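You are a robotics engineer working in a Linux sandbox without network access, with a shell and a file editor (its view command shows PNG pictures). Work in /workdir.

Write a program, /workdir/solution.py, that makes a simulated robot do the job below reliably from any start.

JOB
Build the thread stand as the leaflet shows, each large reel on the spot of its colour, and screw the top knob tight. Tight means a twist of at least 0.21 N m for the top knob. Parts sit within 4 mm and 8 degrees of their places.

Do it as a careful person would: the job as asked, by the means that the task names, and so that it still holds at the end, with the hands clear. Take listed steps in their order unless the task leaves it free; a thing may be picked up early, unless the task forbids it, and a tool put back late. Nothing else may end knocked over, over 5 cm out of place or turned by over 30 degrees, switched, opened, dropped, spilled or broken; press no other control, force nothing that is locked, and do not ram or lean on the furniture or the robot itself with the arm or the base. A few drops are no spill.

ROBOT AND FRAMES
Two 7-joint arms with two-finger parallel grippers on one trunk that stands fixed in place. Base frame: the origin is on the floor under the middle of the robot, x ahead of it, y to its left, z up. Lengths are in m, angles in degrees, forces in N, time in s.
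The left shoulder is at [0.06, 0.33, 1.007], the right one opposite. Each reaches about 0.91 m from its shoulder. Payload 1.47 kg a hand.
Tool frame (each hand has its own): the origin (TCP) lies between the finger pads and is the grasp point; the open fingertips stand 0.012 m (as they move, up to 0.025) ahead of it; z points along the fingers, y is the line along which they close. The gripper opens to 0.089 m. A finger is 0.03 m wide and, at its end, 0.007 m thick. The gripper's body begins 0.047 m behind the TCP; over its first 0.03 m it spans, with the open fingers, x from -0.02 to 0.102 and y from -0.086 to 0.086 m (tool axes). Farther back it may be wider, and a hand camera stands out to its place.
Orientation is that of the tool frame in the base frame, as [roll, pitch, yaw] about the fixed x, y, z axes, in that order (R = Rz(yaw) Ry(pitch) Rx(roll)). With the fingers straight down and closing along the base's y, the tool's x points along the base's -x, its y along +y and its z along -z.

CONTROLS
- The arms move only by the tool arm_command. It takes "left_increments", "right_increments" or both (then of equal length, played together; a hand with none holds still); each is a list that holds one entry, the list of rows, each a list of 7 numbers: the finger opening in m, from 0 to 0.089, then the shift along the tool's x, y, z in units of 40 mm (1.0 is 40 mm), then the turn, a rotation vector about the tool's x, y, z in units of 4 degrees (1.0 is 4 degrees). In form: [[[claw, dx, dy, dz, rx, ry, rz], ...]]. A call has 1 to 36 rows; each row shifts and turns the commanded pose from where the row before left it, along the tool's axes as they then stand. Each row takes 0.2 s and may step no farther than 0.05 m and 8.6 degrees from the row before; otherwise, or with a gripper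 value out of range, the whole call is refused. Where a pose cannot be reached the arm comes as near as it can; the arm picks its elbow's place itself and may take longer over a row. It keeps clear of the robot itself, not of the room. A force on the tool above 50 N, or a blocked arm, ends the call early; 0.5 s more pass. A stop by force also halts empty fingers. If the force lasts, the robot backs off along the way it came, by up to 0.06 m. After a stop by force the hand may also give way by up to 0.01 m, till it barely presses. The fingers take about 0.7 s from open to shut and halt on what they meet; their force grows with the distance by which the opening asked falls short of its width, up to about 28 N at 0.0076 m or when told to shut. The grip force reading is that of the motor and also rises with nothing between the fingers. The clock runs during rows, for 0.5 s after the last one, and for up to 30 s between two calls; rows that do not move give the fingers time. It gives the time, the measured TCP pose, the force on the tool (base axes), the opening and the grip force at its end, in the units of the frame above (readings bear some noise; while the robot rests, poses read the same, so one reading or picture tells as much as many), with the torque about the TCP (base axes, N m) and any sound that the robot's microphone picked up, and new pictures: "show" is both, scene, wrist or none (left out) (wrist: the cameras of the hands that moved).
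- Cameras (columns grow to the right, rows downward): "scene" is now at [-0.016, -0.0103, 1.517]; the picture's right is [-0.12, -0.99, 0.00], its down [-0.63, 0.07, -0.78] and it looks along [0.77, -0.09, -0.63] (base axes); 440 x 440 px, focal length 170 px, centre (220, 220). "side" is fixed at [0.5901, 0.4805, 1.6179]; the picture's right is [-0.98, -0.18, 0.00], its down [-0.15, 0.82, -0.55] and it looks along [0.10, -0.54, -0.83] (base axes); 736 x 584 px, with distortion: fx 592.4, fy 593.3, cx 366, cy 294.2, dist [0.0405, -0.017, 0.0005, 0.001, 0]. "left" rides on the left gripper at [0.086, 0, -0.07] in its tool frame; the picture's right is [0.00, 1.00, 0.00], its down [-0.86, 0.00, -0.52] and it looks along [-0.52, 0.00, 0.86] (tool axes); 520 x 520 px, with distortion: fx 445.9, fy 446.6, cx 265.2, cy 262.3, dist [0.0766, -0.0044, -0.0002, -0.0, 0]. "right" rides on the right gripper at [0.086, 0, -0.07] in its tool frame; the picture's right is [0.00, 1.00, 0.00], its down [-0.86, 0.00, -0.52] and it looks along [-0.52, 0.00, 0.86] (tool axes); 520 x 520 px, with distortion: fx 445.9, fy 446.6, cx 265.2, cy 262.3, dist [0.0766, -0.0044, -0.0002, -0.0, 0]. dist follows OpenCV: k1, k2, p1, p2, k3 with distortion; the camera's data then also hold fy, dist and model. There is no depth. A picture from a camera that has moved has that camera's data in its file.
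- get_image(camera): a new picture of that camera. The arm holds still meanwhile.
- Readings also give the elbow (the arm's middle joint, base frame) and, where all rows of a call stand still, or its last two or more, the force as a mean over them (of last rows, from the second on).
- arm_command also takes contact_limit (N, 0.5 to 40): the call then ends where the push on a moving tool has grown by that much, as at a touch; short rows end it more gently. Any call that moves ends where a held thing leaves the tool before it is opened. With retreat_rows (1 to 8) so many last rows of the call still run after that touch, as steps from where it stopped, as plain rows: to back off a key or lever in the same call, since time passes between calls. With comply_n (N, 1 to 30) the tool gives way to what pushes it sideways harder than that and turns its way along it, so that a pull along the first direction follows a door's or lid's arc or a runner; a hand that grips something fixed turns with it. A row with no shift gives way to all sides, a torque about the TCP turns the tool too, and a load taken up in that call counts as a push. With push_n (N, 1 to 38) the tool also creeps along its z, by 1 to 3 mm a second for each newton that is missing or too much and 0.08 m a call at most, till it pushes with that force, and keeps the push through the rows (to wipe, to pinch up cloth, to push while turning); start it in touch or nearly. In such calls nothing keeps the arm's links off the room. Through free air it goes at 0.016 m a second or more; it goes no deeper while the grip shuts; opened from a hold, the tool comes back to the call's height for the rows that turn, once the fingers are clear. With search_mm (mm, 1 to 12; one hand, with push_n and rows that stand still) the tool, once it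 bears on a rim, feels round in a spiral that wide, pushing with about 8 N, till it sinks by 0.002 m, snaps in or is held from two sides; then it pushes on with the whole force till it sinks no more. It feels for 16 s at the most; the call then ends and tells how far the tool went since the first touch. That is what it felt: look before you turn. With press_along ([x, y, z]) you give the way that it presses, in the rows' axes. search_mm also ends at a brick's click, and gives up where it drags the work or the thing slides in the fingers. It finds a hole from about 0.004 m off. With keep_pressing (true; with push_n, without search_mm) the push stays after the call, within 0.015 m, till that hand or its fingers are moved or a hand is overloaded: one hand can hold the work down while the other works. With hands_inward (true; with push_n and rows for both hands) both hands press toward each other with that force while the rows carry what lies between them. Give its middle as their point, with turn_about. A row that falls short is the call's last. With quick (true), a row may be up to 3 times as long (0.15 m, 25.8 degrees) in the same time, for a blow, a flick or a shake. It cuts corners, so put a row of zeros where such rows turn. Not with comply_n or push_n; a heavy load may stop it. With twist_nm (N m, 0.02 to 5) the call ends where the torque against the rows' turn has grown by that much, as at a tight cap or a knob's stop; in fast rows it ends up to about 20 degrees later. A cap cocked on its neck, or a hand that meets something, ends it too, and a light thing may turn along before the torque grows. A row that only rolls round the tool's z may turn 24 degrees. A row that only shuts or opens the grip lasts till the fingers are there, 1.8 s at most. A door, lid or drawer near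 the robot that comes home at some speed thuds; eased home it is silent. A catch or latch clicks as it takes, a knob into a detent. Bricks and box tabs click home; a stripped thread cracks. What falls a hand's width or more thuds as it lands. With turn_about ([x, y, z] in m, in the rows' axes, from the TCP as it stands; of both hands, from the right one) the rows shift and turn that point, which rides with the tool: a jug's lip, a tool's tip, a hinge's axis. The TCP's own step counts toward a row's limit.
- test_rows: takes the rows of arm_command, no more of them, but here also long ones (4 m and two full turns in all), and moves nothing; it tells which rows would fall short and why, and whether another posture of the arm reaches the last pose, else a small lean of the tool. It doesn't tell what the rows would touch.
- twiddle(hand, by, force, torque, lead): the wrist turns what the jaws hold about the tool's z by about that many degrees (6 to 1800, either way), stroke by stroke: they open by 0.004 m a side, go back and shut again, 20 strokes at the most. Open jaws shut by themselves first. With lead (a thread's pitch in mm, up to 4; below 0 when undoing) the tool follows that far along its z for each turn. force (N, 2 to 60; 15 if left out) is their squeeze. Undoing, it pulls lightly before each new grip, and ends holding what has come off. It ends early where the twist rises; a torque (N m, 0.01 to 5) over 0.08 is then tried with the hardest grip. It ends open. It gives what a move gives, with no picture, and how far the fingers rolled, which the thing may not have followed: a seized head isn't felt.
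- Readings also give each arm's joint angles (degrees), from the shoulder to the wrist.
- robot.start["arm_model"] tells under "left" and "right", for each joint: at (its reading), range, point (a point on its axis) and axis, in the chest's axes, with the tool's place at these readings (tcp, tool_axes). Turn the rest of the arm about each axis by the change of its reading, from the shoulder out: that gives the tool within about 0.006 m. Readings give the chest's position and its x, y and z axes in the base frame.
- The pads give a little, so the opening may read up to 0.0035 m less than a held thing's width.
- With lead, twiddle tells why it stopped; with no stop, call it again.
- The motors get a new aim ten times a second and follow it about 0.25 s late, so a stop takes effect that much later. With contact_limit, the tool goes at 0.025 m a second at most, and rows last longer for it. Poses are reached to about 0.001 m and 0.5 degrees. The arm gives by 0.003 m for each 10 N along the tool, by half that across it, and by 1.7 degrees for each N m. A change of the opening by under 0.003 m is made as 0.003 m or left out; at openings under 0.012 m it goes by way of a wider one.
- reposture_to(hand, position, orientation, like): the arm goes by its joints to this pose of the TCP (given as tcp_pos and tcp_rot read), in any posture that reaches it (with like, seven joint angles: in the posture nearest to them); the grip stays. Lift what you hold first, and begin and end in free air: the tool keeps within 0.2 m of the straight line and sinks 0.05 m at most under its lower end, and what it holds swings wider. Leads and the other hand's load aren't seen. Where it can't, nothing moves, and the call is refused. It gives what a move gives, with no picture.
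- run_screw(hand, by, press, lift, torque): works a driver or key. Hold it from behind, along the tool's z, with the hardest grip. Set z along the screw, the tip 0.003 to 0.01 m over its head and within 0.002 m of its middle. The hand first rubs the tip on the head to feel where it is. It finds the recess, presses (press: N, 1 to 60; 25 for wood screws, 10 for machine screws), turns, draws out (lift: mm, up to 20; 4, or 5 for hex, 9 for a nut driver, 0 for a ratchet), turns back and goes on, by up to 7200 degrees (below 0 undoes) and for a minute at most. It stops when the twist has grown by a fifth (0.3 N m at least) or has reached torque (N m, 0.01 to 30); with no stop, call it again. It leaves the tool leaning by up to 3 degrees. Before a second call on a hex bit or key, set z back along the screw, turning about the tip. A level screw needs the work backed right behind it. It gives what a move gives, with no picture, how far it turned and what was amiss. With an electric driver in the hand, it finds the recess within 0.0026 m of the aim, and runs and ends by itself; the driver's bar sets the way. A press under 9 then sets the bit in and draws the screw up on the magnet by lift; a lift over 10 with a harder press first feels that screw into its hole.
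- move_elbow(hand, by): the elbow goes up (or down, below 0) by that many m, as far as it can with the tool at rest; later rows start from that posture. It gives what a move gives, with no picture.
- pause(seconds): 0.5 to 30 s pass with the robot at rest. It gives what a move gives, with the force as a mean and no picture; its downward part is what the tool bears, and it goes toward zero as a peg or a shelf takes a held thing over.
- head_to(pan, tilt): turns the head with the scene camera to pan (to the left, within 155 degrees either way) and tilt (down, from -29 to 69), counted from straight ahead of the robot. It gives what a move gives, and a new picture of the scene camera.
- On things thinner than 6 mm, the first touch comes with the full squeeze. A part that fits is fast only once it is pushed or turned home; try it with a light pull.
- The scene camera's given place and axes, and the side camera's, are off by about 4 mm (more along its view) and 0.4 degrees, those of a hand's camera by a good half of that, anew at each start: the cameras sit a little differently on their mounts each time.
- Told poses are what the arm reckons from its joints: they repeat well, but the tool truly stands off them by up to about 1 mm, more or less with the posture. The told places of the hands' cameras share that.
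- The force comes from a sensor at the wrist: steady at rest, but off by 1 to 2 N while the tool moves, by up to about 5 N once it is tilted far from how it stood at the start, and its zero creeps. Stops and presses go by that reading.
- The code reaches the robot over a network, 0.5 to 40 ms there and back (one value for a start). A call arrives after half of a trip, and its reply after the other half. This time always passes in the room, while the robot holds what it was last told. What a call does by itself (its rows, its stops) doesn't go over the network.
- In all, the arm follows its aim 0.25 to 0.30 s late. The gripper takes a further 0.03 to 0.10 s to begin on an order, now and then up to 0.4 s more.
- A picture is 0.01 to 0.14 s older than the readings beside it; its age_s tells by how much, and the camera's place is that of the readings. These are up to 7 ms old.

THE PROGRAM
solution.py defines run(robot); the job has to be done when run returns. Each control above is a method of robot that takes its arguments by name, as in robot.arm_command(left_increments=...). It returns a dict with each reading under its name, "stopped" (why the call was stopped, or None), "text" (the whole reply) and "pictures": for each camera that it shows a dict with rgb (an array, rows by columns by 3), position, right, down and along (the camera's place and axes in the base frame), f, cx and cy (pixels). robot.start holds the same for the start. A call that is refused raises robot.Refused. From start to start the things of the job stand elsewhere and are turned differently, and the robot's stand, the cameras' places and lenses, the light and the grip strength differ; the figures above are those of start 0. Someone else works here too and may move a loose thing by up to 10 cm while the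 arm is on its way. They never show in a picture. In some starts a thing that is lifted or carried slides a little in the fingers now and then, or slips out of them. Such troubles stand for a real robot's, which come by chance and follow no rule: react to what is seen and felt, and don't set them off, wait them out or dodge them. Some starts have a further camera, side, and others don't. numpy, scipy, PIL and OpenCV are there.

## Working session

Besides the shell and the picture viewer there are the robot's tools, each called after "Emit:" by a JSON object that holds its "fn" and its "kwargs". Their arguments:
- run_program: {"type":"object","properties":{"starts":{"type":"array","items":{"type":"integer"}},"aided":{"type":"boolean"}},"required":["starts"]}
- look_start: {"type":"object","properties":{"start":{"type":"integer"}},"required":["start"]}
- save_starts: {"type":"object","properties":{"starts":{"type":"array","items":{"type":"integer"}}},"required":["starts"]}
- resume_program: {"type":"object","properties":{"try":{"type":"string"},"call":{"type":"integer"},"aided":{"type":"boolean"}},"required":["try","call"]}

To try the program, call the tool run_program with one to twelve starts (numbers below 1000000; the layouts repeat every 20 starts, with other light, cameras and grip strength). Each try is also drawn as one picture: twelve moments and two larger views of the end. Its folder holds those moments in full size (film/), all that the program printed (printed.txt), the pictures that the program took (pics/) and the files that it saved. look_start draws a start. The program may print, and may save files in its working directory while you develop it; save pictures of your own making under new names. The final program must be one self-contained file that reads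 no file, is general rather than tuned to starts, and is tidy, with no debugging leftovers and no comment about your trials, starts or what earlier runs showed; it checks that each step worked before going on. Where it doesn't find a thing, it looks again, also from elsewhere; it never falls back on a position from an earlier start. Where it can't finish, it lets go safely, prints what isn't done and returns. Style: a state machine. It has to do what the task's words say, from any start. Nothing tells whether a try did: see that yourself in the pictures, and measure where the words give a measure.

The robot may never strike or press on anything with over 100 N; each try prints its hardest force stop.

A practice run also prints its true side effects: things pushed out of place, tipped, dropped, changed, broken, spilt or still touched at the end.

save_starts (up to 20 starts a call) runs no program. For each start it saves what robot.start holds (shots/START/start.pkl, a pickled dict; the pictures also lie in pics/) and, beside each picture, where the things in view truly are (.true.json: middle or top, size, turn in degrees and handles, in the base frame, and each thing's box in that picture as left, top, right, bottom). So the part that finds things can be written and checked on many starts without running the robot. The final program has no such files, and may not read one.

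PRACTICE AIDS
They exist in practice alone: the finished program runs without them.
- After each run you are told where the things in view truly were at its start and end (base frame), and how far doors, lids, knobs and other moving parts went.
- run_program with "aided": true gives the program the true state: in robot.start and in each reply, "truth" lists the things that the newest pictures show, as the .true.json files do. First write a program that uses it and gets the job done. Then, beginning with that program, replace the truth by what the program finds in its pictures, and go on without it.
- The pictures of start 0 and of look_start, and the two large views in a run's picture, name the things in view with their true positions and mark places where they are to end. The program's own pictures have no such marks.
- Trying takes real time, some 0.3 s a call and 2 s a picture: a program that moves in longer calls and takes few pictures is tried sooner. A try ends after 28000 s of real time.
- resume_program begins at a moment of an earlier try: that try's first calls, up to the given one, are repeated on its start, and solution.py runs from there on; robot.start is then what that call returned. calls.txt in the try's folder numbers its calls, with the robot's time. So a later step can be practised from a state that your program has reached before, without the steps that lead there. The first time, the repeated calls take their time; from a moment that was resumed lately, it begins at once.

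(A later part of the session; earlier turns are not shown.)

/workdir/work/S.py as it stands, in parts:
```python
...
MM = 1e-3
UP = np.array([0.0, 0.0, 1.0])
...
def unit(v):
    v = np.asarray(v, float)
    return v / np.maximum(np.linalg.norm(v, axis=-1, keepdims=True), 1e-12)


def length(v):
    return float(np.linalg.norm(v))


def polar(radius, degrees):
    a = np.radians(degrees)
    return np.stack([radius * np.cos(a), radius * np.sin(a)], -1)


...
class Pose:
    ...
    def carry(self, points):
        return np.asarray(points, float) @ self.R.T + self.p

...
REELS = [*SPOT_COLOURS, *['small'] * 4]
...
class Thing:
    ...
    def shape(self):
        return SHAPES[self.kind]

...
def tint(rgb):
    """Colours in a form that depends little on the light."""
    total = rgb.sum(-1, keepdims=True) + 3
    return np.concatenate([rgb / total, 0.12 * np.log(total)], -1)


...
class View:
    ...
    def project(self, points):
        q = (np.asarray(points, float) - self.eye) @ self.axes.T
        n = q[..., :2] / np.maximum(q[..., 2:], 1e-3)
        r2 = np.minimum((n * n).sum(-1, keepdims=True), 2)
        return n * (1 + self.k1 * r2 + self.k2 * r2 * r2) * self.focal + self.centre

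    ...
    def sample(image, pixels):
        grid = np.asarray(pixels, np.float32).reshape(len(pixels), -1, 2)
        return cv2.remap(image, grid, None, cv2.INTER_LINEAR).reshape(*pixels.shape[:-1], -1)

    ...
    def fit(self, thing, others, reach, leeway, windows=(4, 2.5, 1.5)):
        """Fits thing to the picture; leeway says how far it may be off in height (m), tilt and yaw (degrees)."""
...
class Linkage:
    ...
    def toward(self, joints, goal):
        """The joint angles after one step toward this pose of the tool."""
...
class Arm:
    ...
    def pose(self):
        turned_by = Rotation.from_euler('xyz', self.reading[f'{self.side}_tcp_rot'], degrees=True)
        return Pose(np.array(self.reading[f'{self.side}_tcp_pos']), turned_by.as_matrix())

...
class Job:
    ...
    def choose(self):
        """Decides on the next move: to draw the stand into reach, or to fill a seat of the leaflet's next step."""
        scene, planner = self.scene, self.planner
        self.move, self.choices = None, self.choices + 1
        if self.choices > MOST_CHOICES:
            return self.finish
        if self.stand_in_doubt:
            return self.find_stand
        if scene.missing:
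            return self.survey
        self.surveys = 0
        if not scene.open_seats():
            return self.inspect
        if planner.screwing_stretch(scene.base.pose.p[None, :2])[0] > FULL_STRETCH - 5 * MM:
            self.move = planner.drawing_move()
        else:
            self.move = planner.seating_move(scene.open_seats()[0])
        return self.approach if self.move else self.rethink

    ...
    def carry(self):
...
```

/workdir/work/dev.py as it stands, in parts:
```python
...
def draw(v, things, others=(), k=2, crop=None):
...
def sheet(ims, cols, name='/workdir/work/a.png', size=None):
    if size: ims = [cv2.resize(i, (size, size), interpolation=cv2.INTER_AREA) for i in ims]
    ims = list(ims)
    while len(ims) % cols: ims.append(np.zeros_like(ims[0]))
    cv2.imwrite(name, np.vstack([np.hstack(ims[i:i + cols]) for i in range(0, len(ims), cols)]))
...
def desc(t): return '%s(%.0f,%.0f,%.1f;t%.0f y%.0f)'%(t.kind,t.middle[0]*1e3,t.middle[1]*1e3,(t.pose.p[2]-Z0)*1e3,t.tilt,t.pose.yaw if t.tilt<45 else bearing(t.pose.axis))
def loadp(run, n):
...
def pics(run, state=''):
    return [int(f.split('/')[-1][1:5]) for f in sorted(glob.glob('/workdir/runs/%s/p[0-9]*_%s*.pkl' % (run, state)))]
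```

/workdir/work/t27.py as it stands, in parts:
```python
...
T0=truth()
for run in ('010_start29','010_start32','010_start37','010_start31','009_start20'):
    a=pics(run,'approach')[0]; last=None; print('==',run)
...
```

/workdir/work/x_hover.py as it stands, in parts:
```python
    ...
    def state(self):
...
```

View /workdir/work/odd0.png

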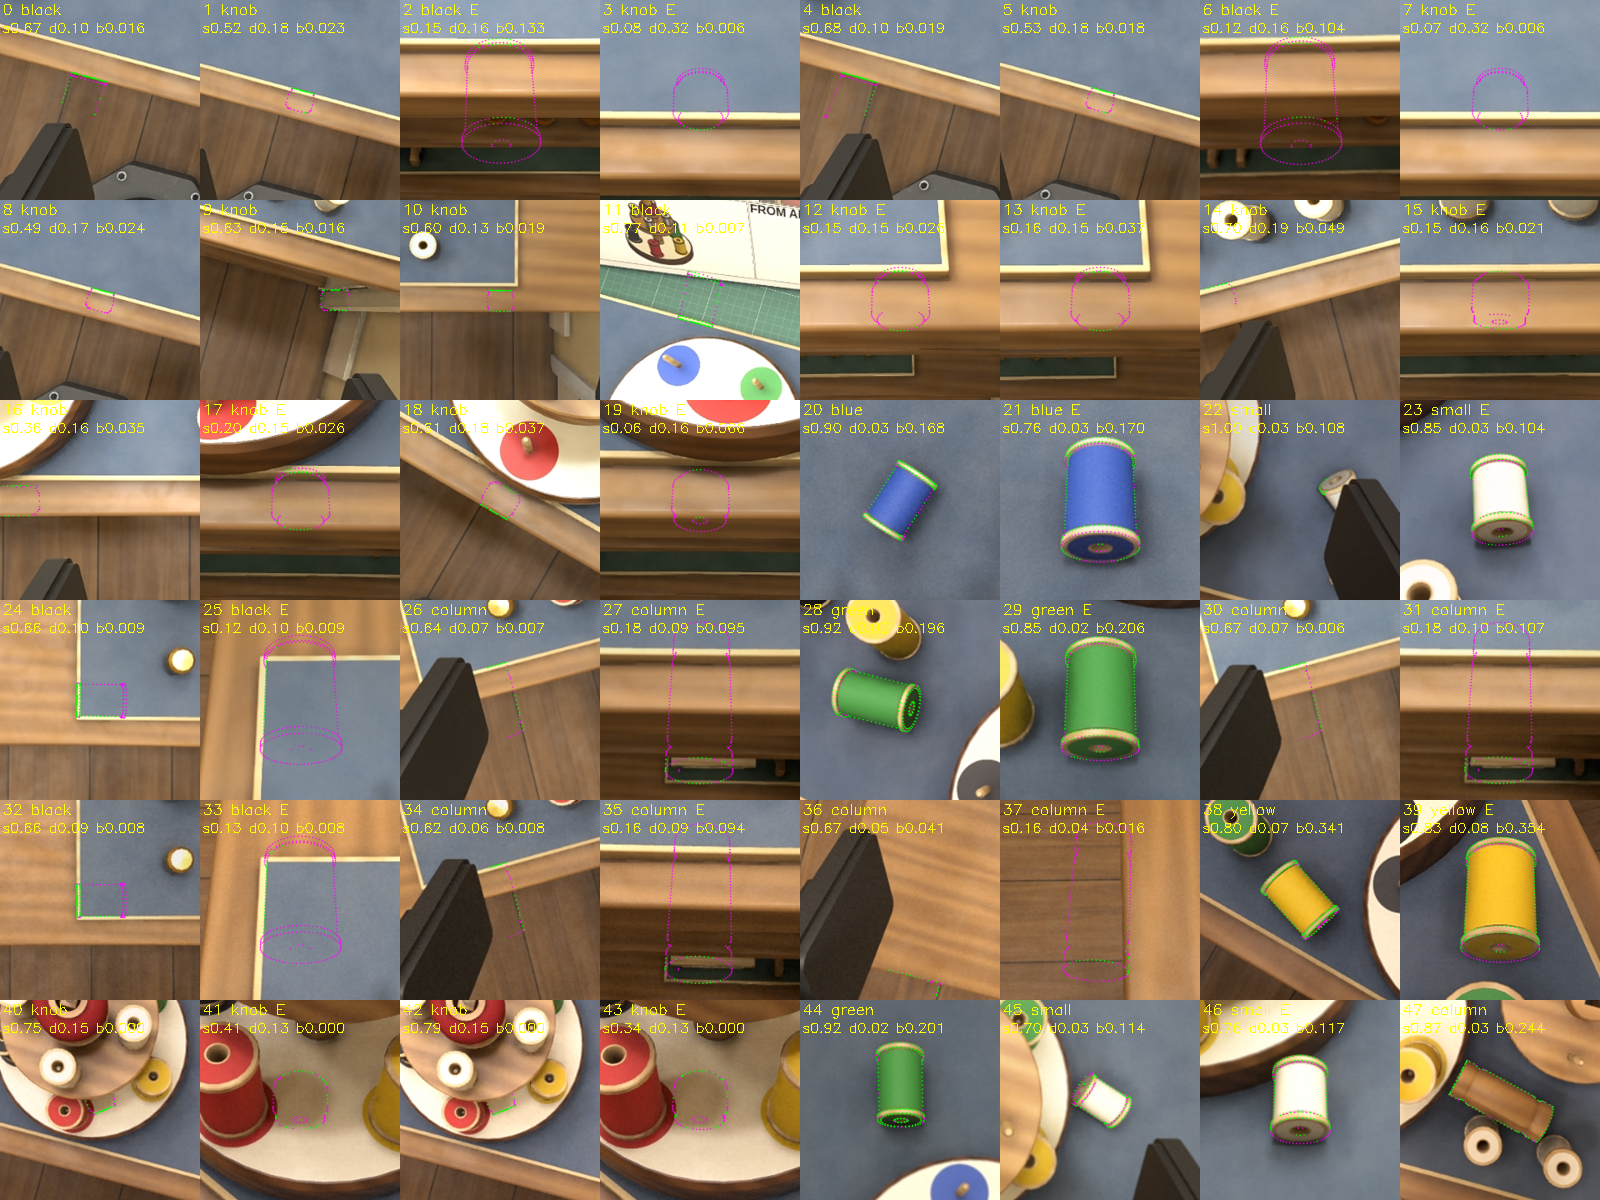

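View /workdir/work/odd1.png

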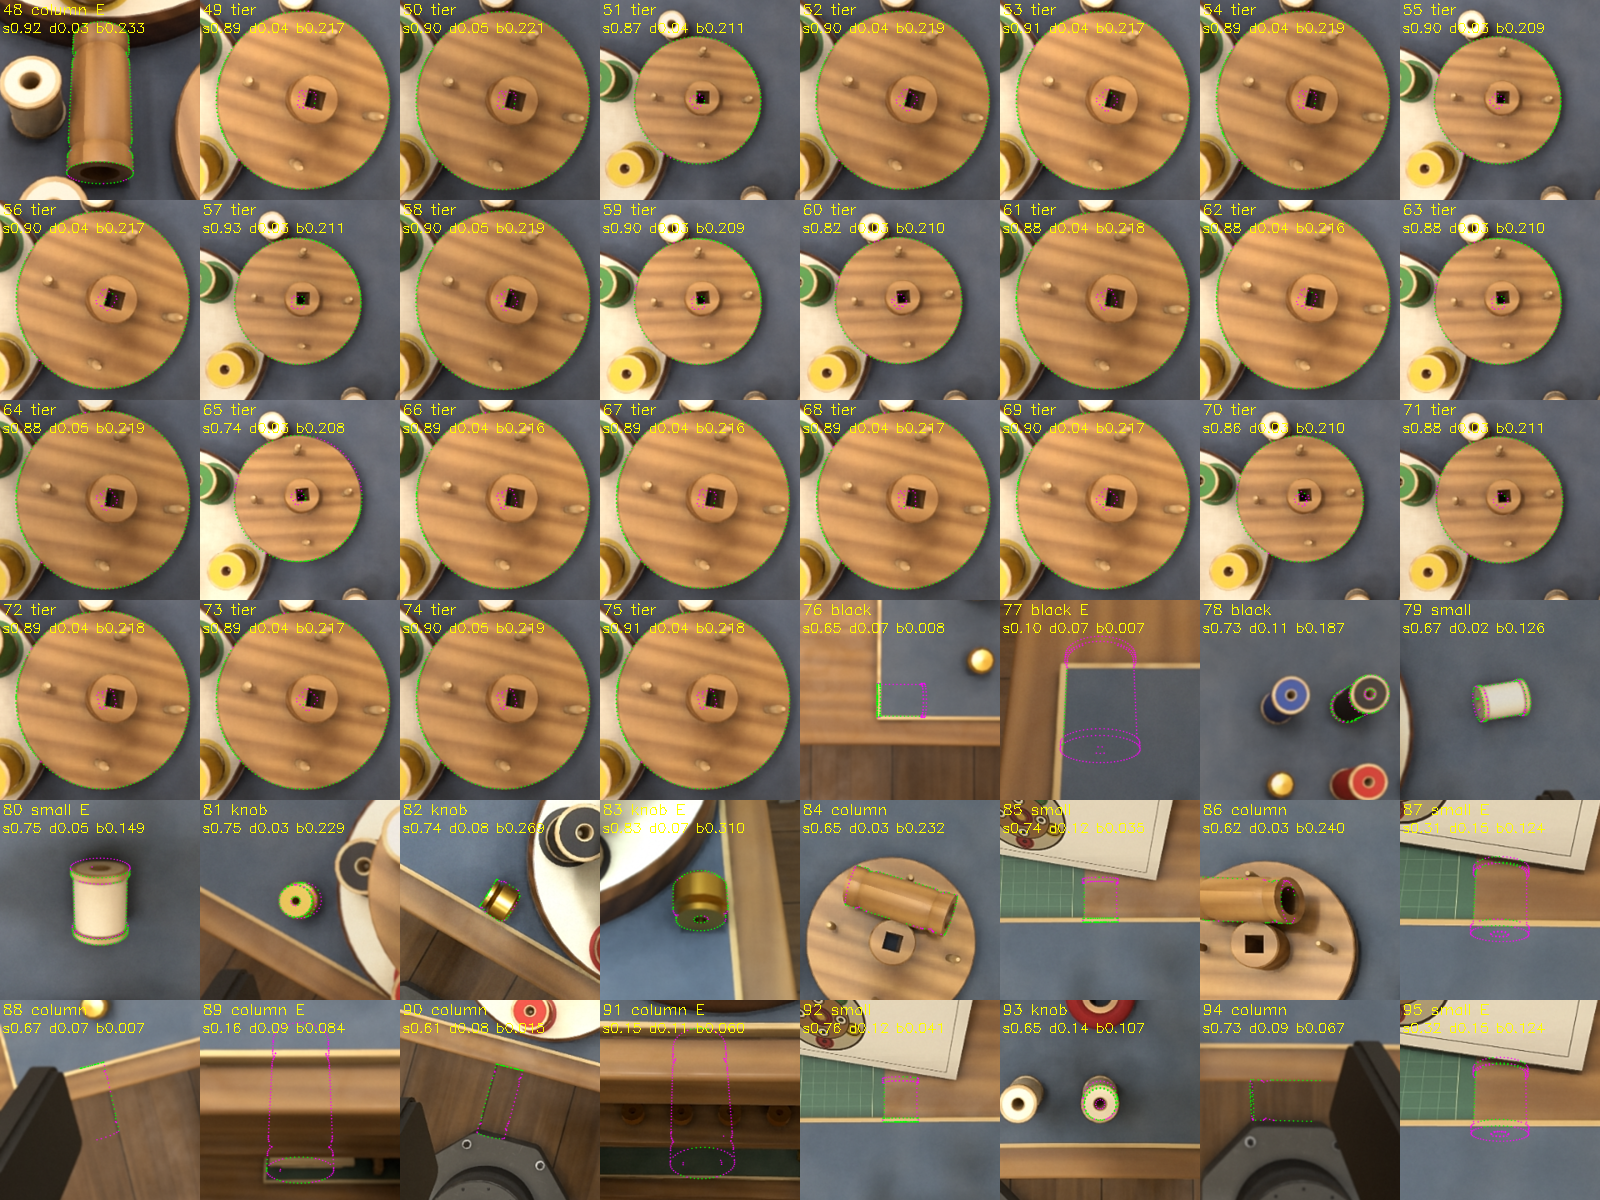

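View /workdir/work/odd2.png

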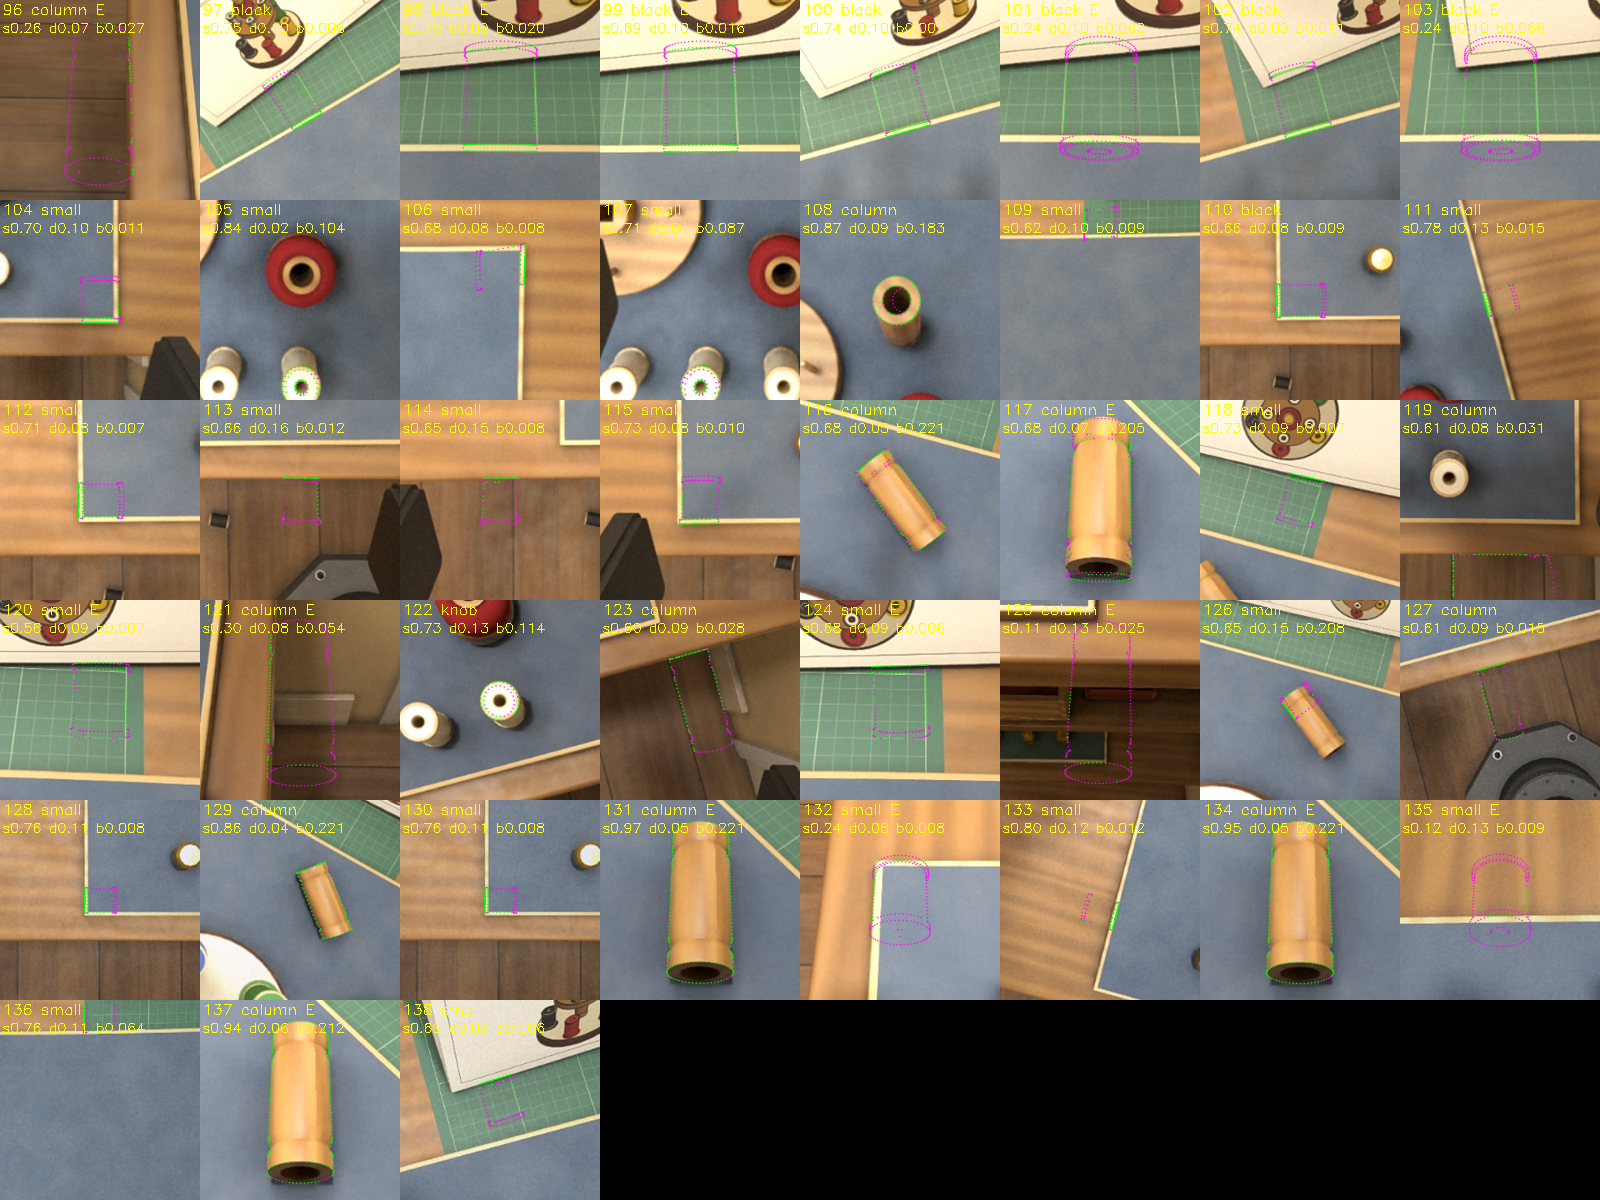

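```bash
cd /workdir && cat > work/t43.py <<'EOF'
import sys; sys.path.insert(0,'/workdir/work')
from dev import *
import os, collections
res=collections.defaultdict(list); ims=[]
for run in sorted(os.listdir('runs')):
    if run<'008': continue
    for n in pics(run,'approach')+pics(run,'examine'):
        v=loadp(run,n)
        c=[t for t in v.things if not t.seat and t.kind!='base']
        if not c: continue
        t=min(c,key=lambda t:length((t.middle-v.tool.p)[:2])) if v.state=='approach' else min(c,key=lambda t:length(v.project(t.middle)-v.centre))
        if t.kind not in REELS or (v.state=='approach' and 20<t.tilt<160): continue
        others=[o for o in v.things if o is not t]
        f=v.fit(t,others,6*MM,(3*MM,.3 if t.tilt<3 else 4,5))
        if f.score<.6: continue
        t.pose=f.pose; shape=t.shape; toward=v.eye-t.middle
        top=toward@t.pose.axis>0; end=UP*shape.top*top
        cosv=abs(unit(v.eye-t.pose.carry(end))@t.pose.axis)
        if cosv<.25: continue
        ring = np.c_[polar(1, np.arange(0, 360, 10)), np.zeros(36)]
        pixels = [v.project(t.pose.carry(end + r * ring)) for r in (0.6 * shape.radius, shape.radius - 1.4 * MM)]
        inner, rim = (np.median(tint(v.sample(v.image, p)), axis=0) for p in pixels)
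        d3,d4=length((inner-rim)[:3]),length(inner-rim)
        res[t.kind,v.state[:4]].append((d3,d4))
        if d3<.036 or v.state=='examine':
            im=cv2.resize(draw(v,[],crop=(v.project(t.pose.carry(end)),70)),(200,200)); cv2.putText(im,'%s:%d'%(run[:3]+run[9:],n),(2,14),0,.5,(0,255,255),1); cv2.putText(im,'%.3f %.3f'%(d3,d4),(2,32),0,.5,(0,255,255),1); ims.append(im)
for k,a in sorted(res.items()): a=np.array(a); print(k,len(a),np.round(np.percentile(a,[0,5,50,100],axis=0).T,3).tolist())
print(len(ims)); sheet(ims[:40],8)
EOF
time python3 work/t43.py
```

```text
('black', 'appr') 55 [[0.028, 0.041, 0.067, 0.093], [0.108, 0.113, 0.132, 0.154]]
('blue', 'appr') 62 [[0.236, 0.248, 0.279, 0.313], [0.241, 0.253, 0.285, 0.319]]
('blue', 'exam') 1 [[0.287, 0.287, 0.287, 0.287], [0.294, 0.294, 0.294, 0.294]]
('green', 'appr') 55 [[0.133, 0.136, 0.164, 0.195], [0.144, 0.146, 0.175, 0.208]]
('green', 'exam') 1 [[0.187, 0.187, 0.187, 0.187], [0.198, 0.198, 0.198, 0.198]]
('red', 'appr') 49 [[0.212, 0.229, 0.234, 0.25], [0.217, 0.235, 0.24, 0.255]]
('small', 'appr') 194 [[0.064, 0.074, 0.087, 0.124], [0.065, 0.078, 0.091, 0.127]]
('small', 'exam') 3 [[0.013, 0.014, 0.021, 0.027], [0.032, 0.033, 0.039, 0.04]]
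('yellow', 'appr') 50 [[0.071, 0.085, 0.111, 0.155], [0.072, 0.085, 0.111, 0.155]]
('yellow', 'exam') 1 [[0.175, 0.175, 0.175, 0.175], [0.175, 0.175, 0.175, 0.175]]
8
real	0m23.994s
user	0m22.544s
sys	0m1.459s
```

View /workdir/work/a.png

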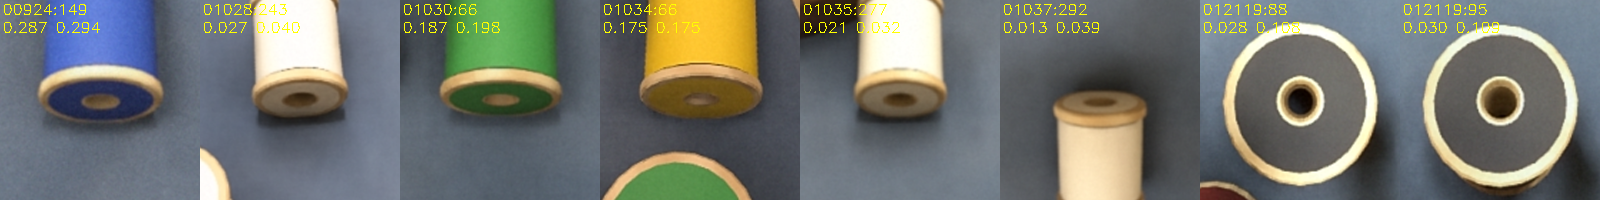

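```bash
cd /workdir && cat > work/t44.py <<'EOF'
import sys; sys.path.insert(0,'/workdir/work')
from dev import *
ims=[]
for run,n in (('010_start28',243),('010_start35',277),('010_start37',292)):
    ns=pics(run); i=ns.index(n)
    for m in ns[i:i+5]:
        v=loadp(run,m); c=[t for t in v.things if t.kind=='small' and not t.seat]
        t=min(c,key=lambda t:length(v.project(t.middle)-v.centre))
        print(run,m,v.state,desc(t),np.round(t.pose.axis,2),'top toward cam %.2f'%(unit(v.eye-t.middle)@t.pose.axis))
        im=cv2.resize(draw(v,[],crop=(v.project(t.middle),90)),(300,300)); ims.append(im)
sheet(ims,5)
EOF
python3 work/t44.py
```

```text
010_start28 243 examine small(661,-247,12.4;t90 y47) [ 0.68  0.73 -0.  ] top toward cam -0.48
010_start28 251 approach small(660,-247,13.5;t91 y51) [ 0.63  0.77 -0.01] top toward cam 0.61
010_start28 257 align small(646,-216,24.5;t90 y-60) [ 0.5  -0.87  0.  ] top toward cam 0.77
010_start28 262 release small(647,-216,12.4;t90 y-60) [ 0.5  -0.87 -0.  ] top toward cam 0.60
010_start28 270 approach small(646,-216,12.9;t89 y-60) [ 0.5  -0.87  0.01] top toward cam 0.87
010_start35 277 examine small(699,-200,13.1;t89 y73) [0.3  0.95 0.02] top toward cam -0.47
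010_start35 285 approach small(698,-201,15.2;t91 y72) [ 0.3   0.95 -0.01] top toward cam 0.22
010_start35 294 align small(690,-297,26.2;t90 y-90) [ 0. -1. -0.] top toward cam 0.31
010_start35 296 align small(688,-299,23.9;t90 y-90) [ 0.01 -1.    0.  ] top toward cam 0.26
010_start35 302 release small(689,-299,13.3;t90 y-90) [ 0. -1.  0.] top toward cam 0.20
010_start37 292 examine small(736,-226,14.3;t89 y114) [-0.41  0.91  0.01] top toward cam -0.35
010_start37 301 approach small(737,-228,17.1;t93 y114) [-0.41  0.91 -0.05] top toward cam -0.52
010_start37 307 align small(729,-262,24.8;t90 y180) [-1.  0. -0.] top toward cam -0.67
010_start37 309 align small(728,-260,25.2;t90 y-180) [-1. -0.  0.] top toward cam -0.63
010_start37 314 release small(729,-260,13.2;t90 y180) [-1.  0.  0.] top toward cam -0.48
```

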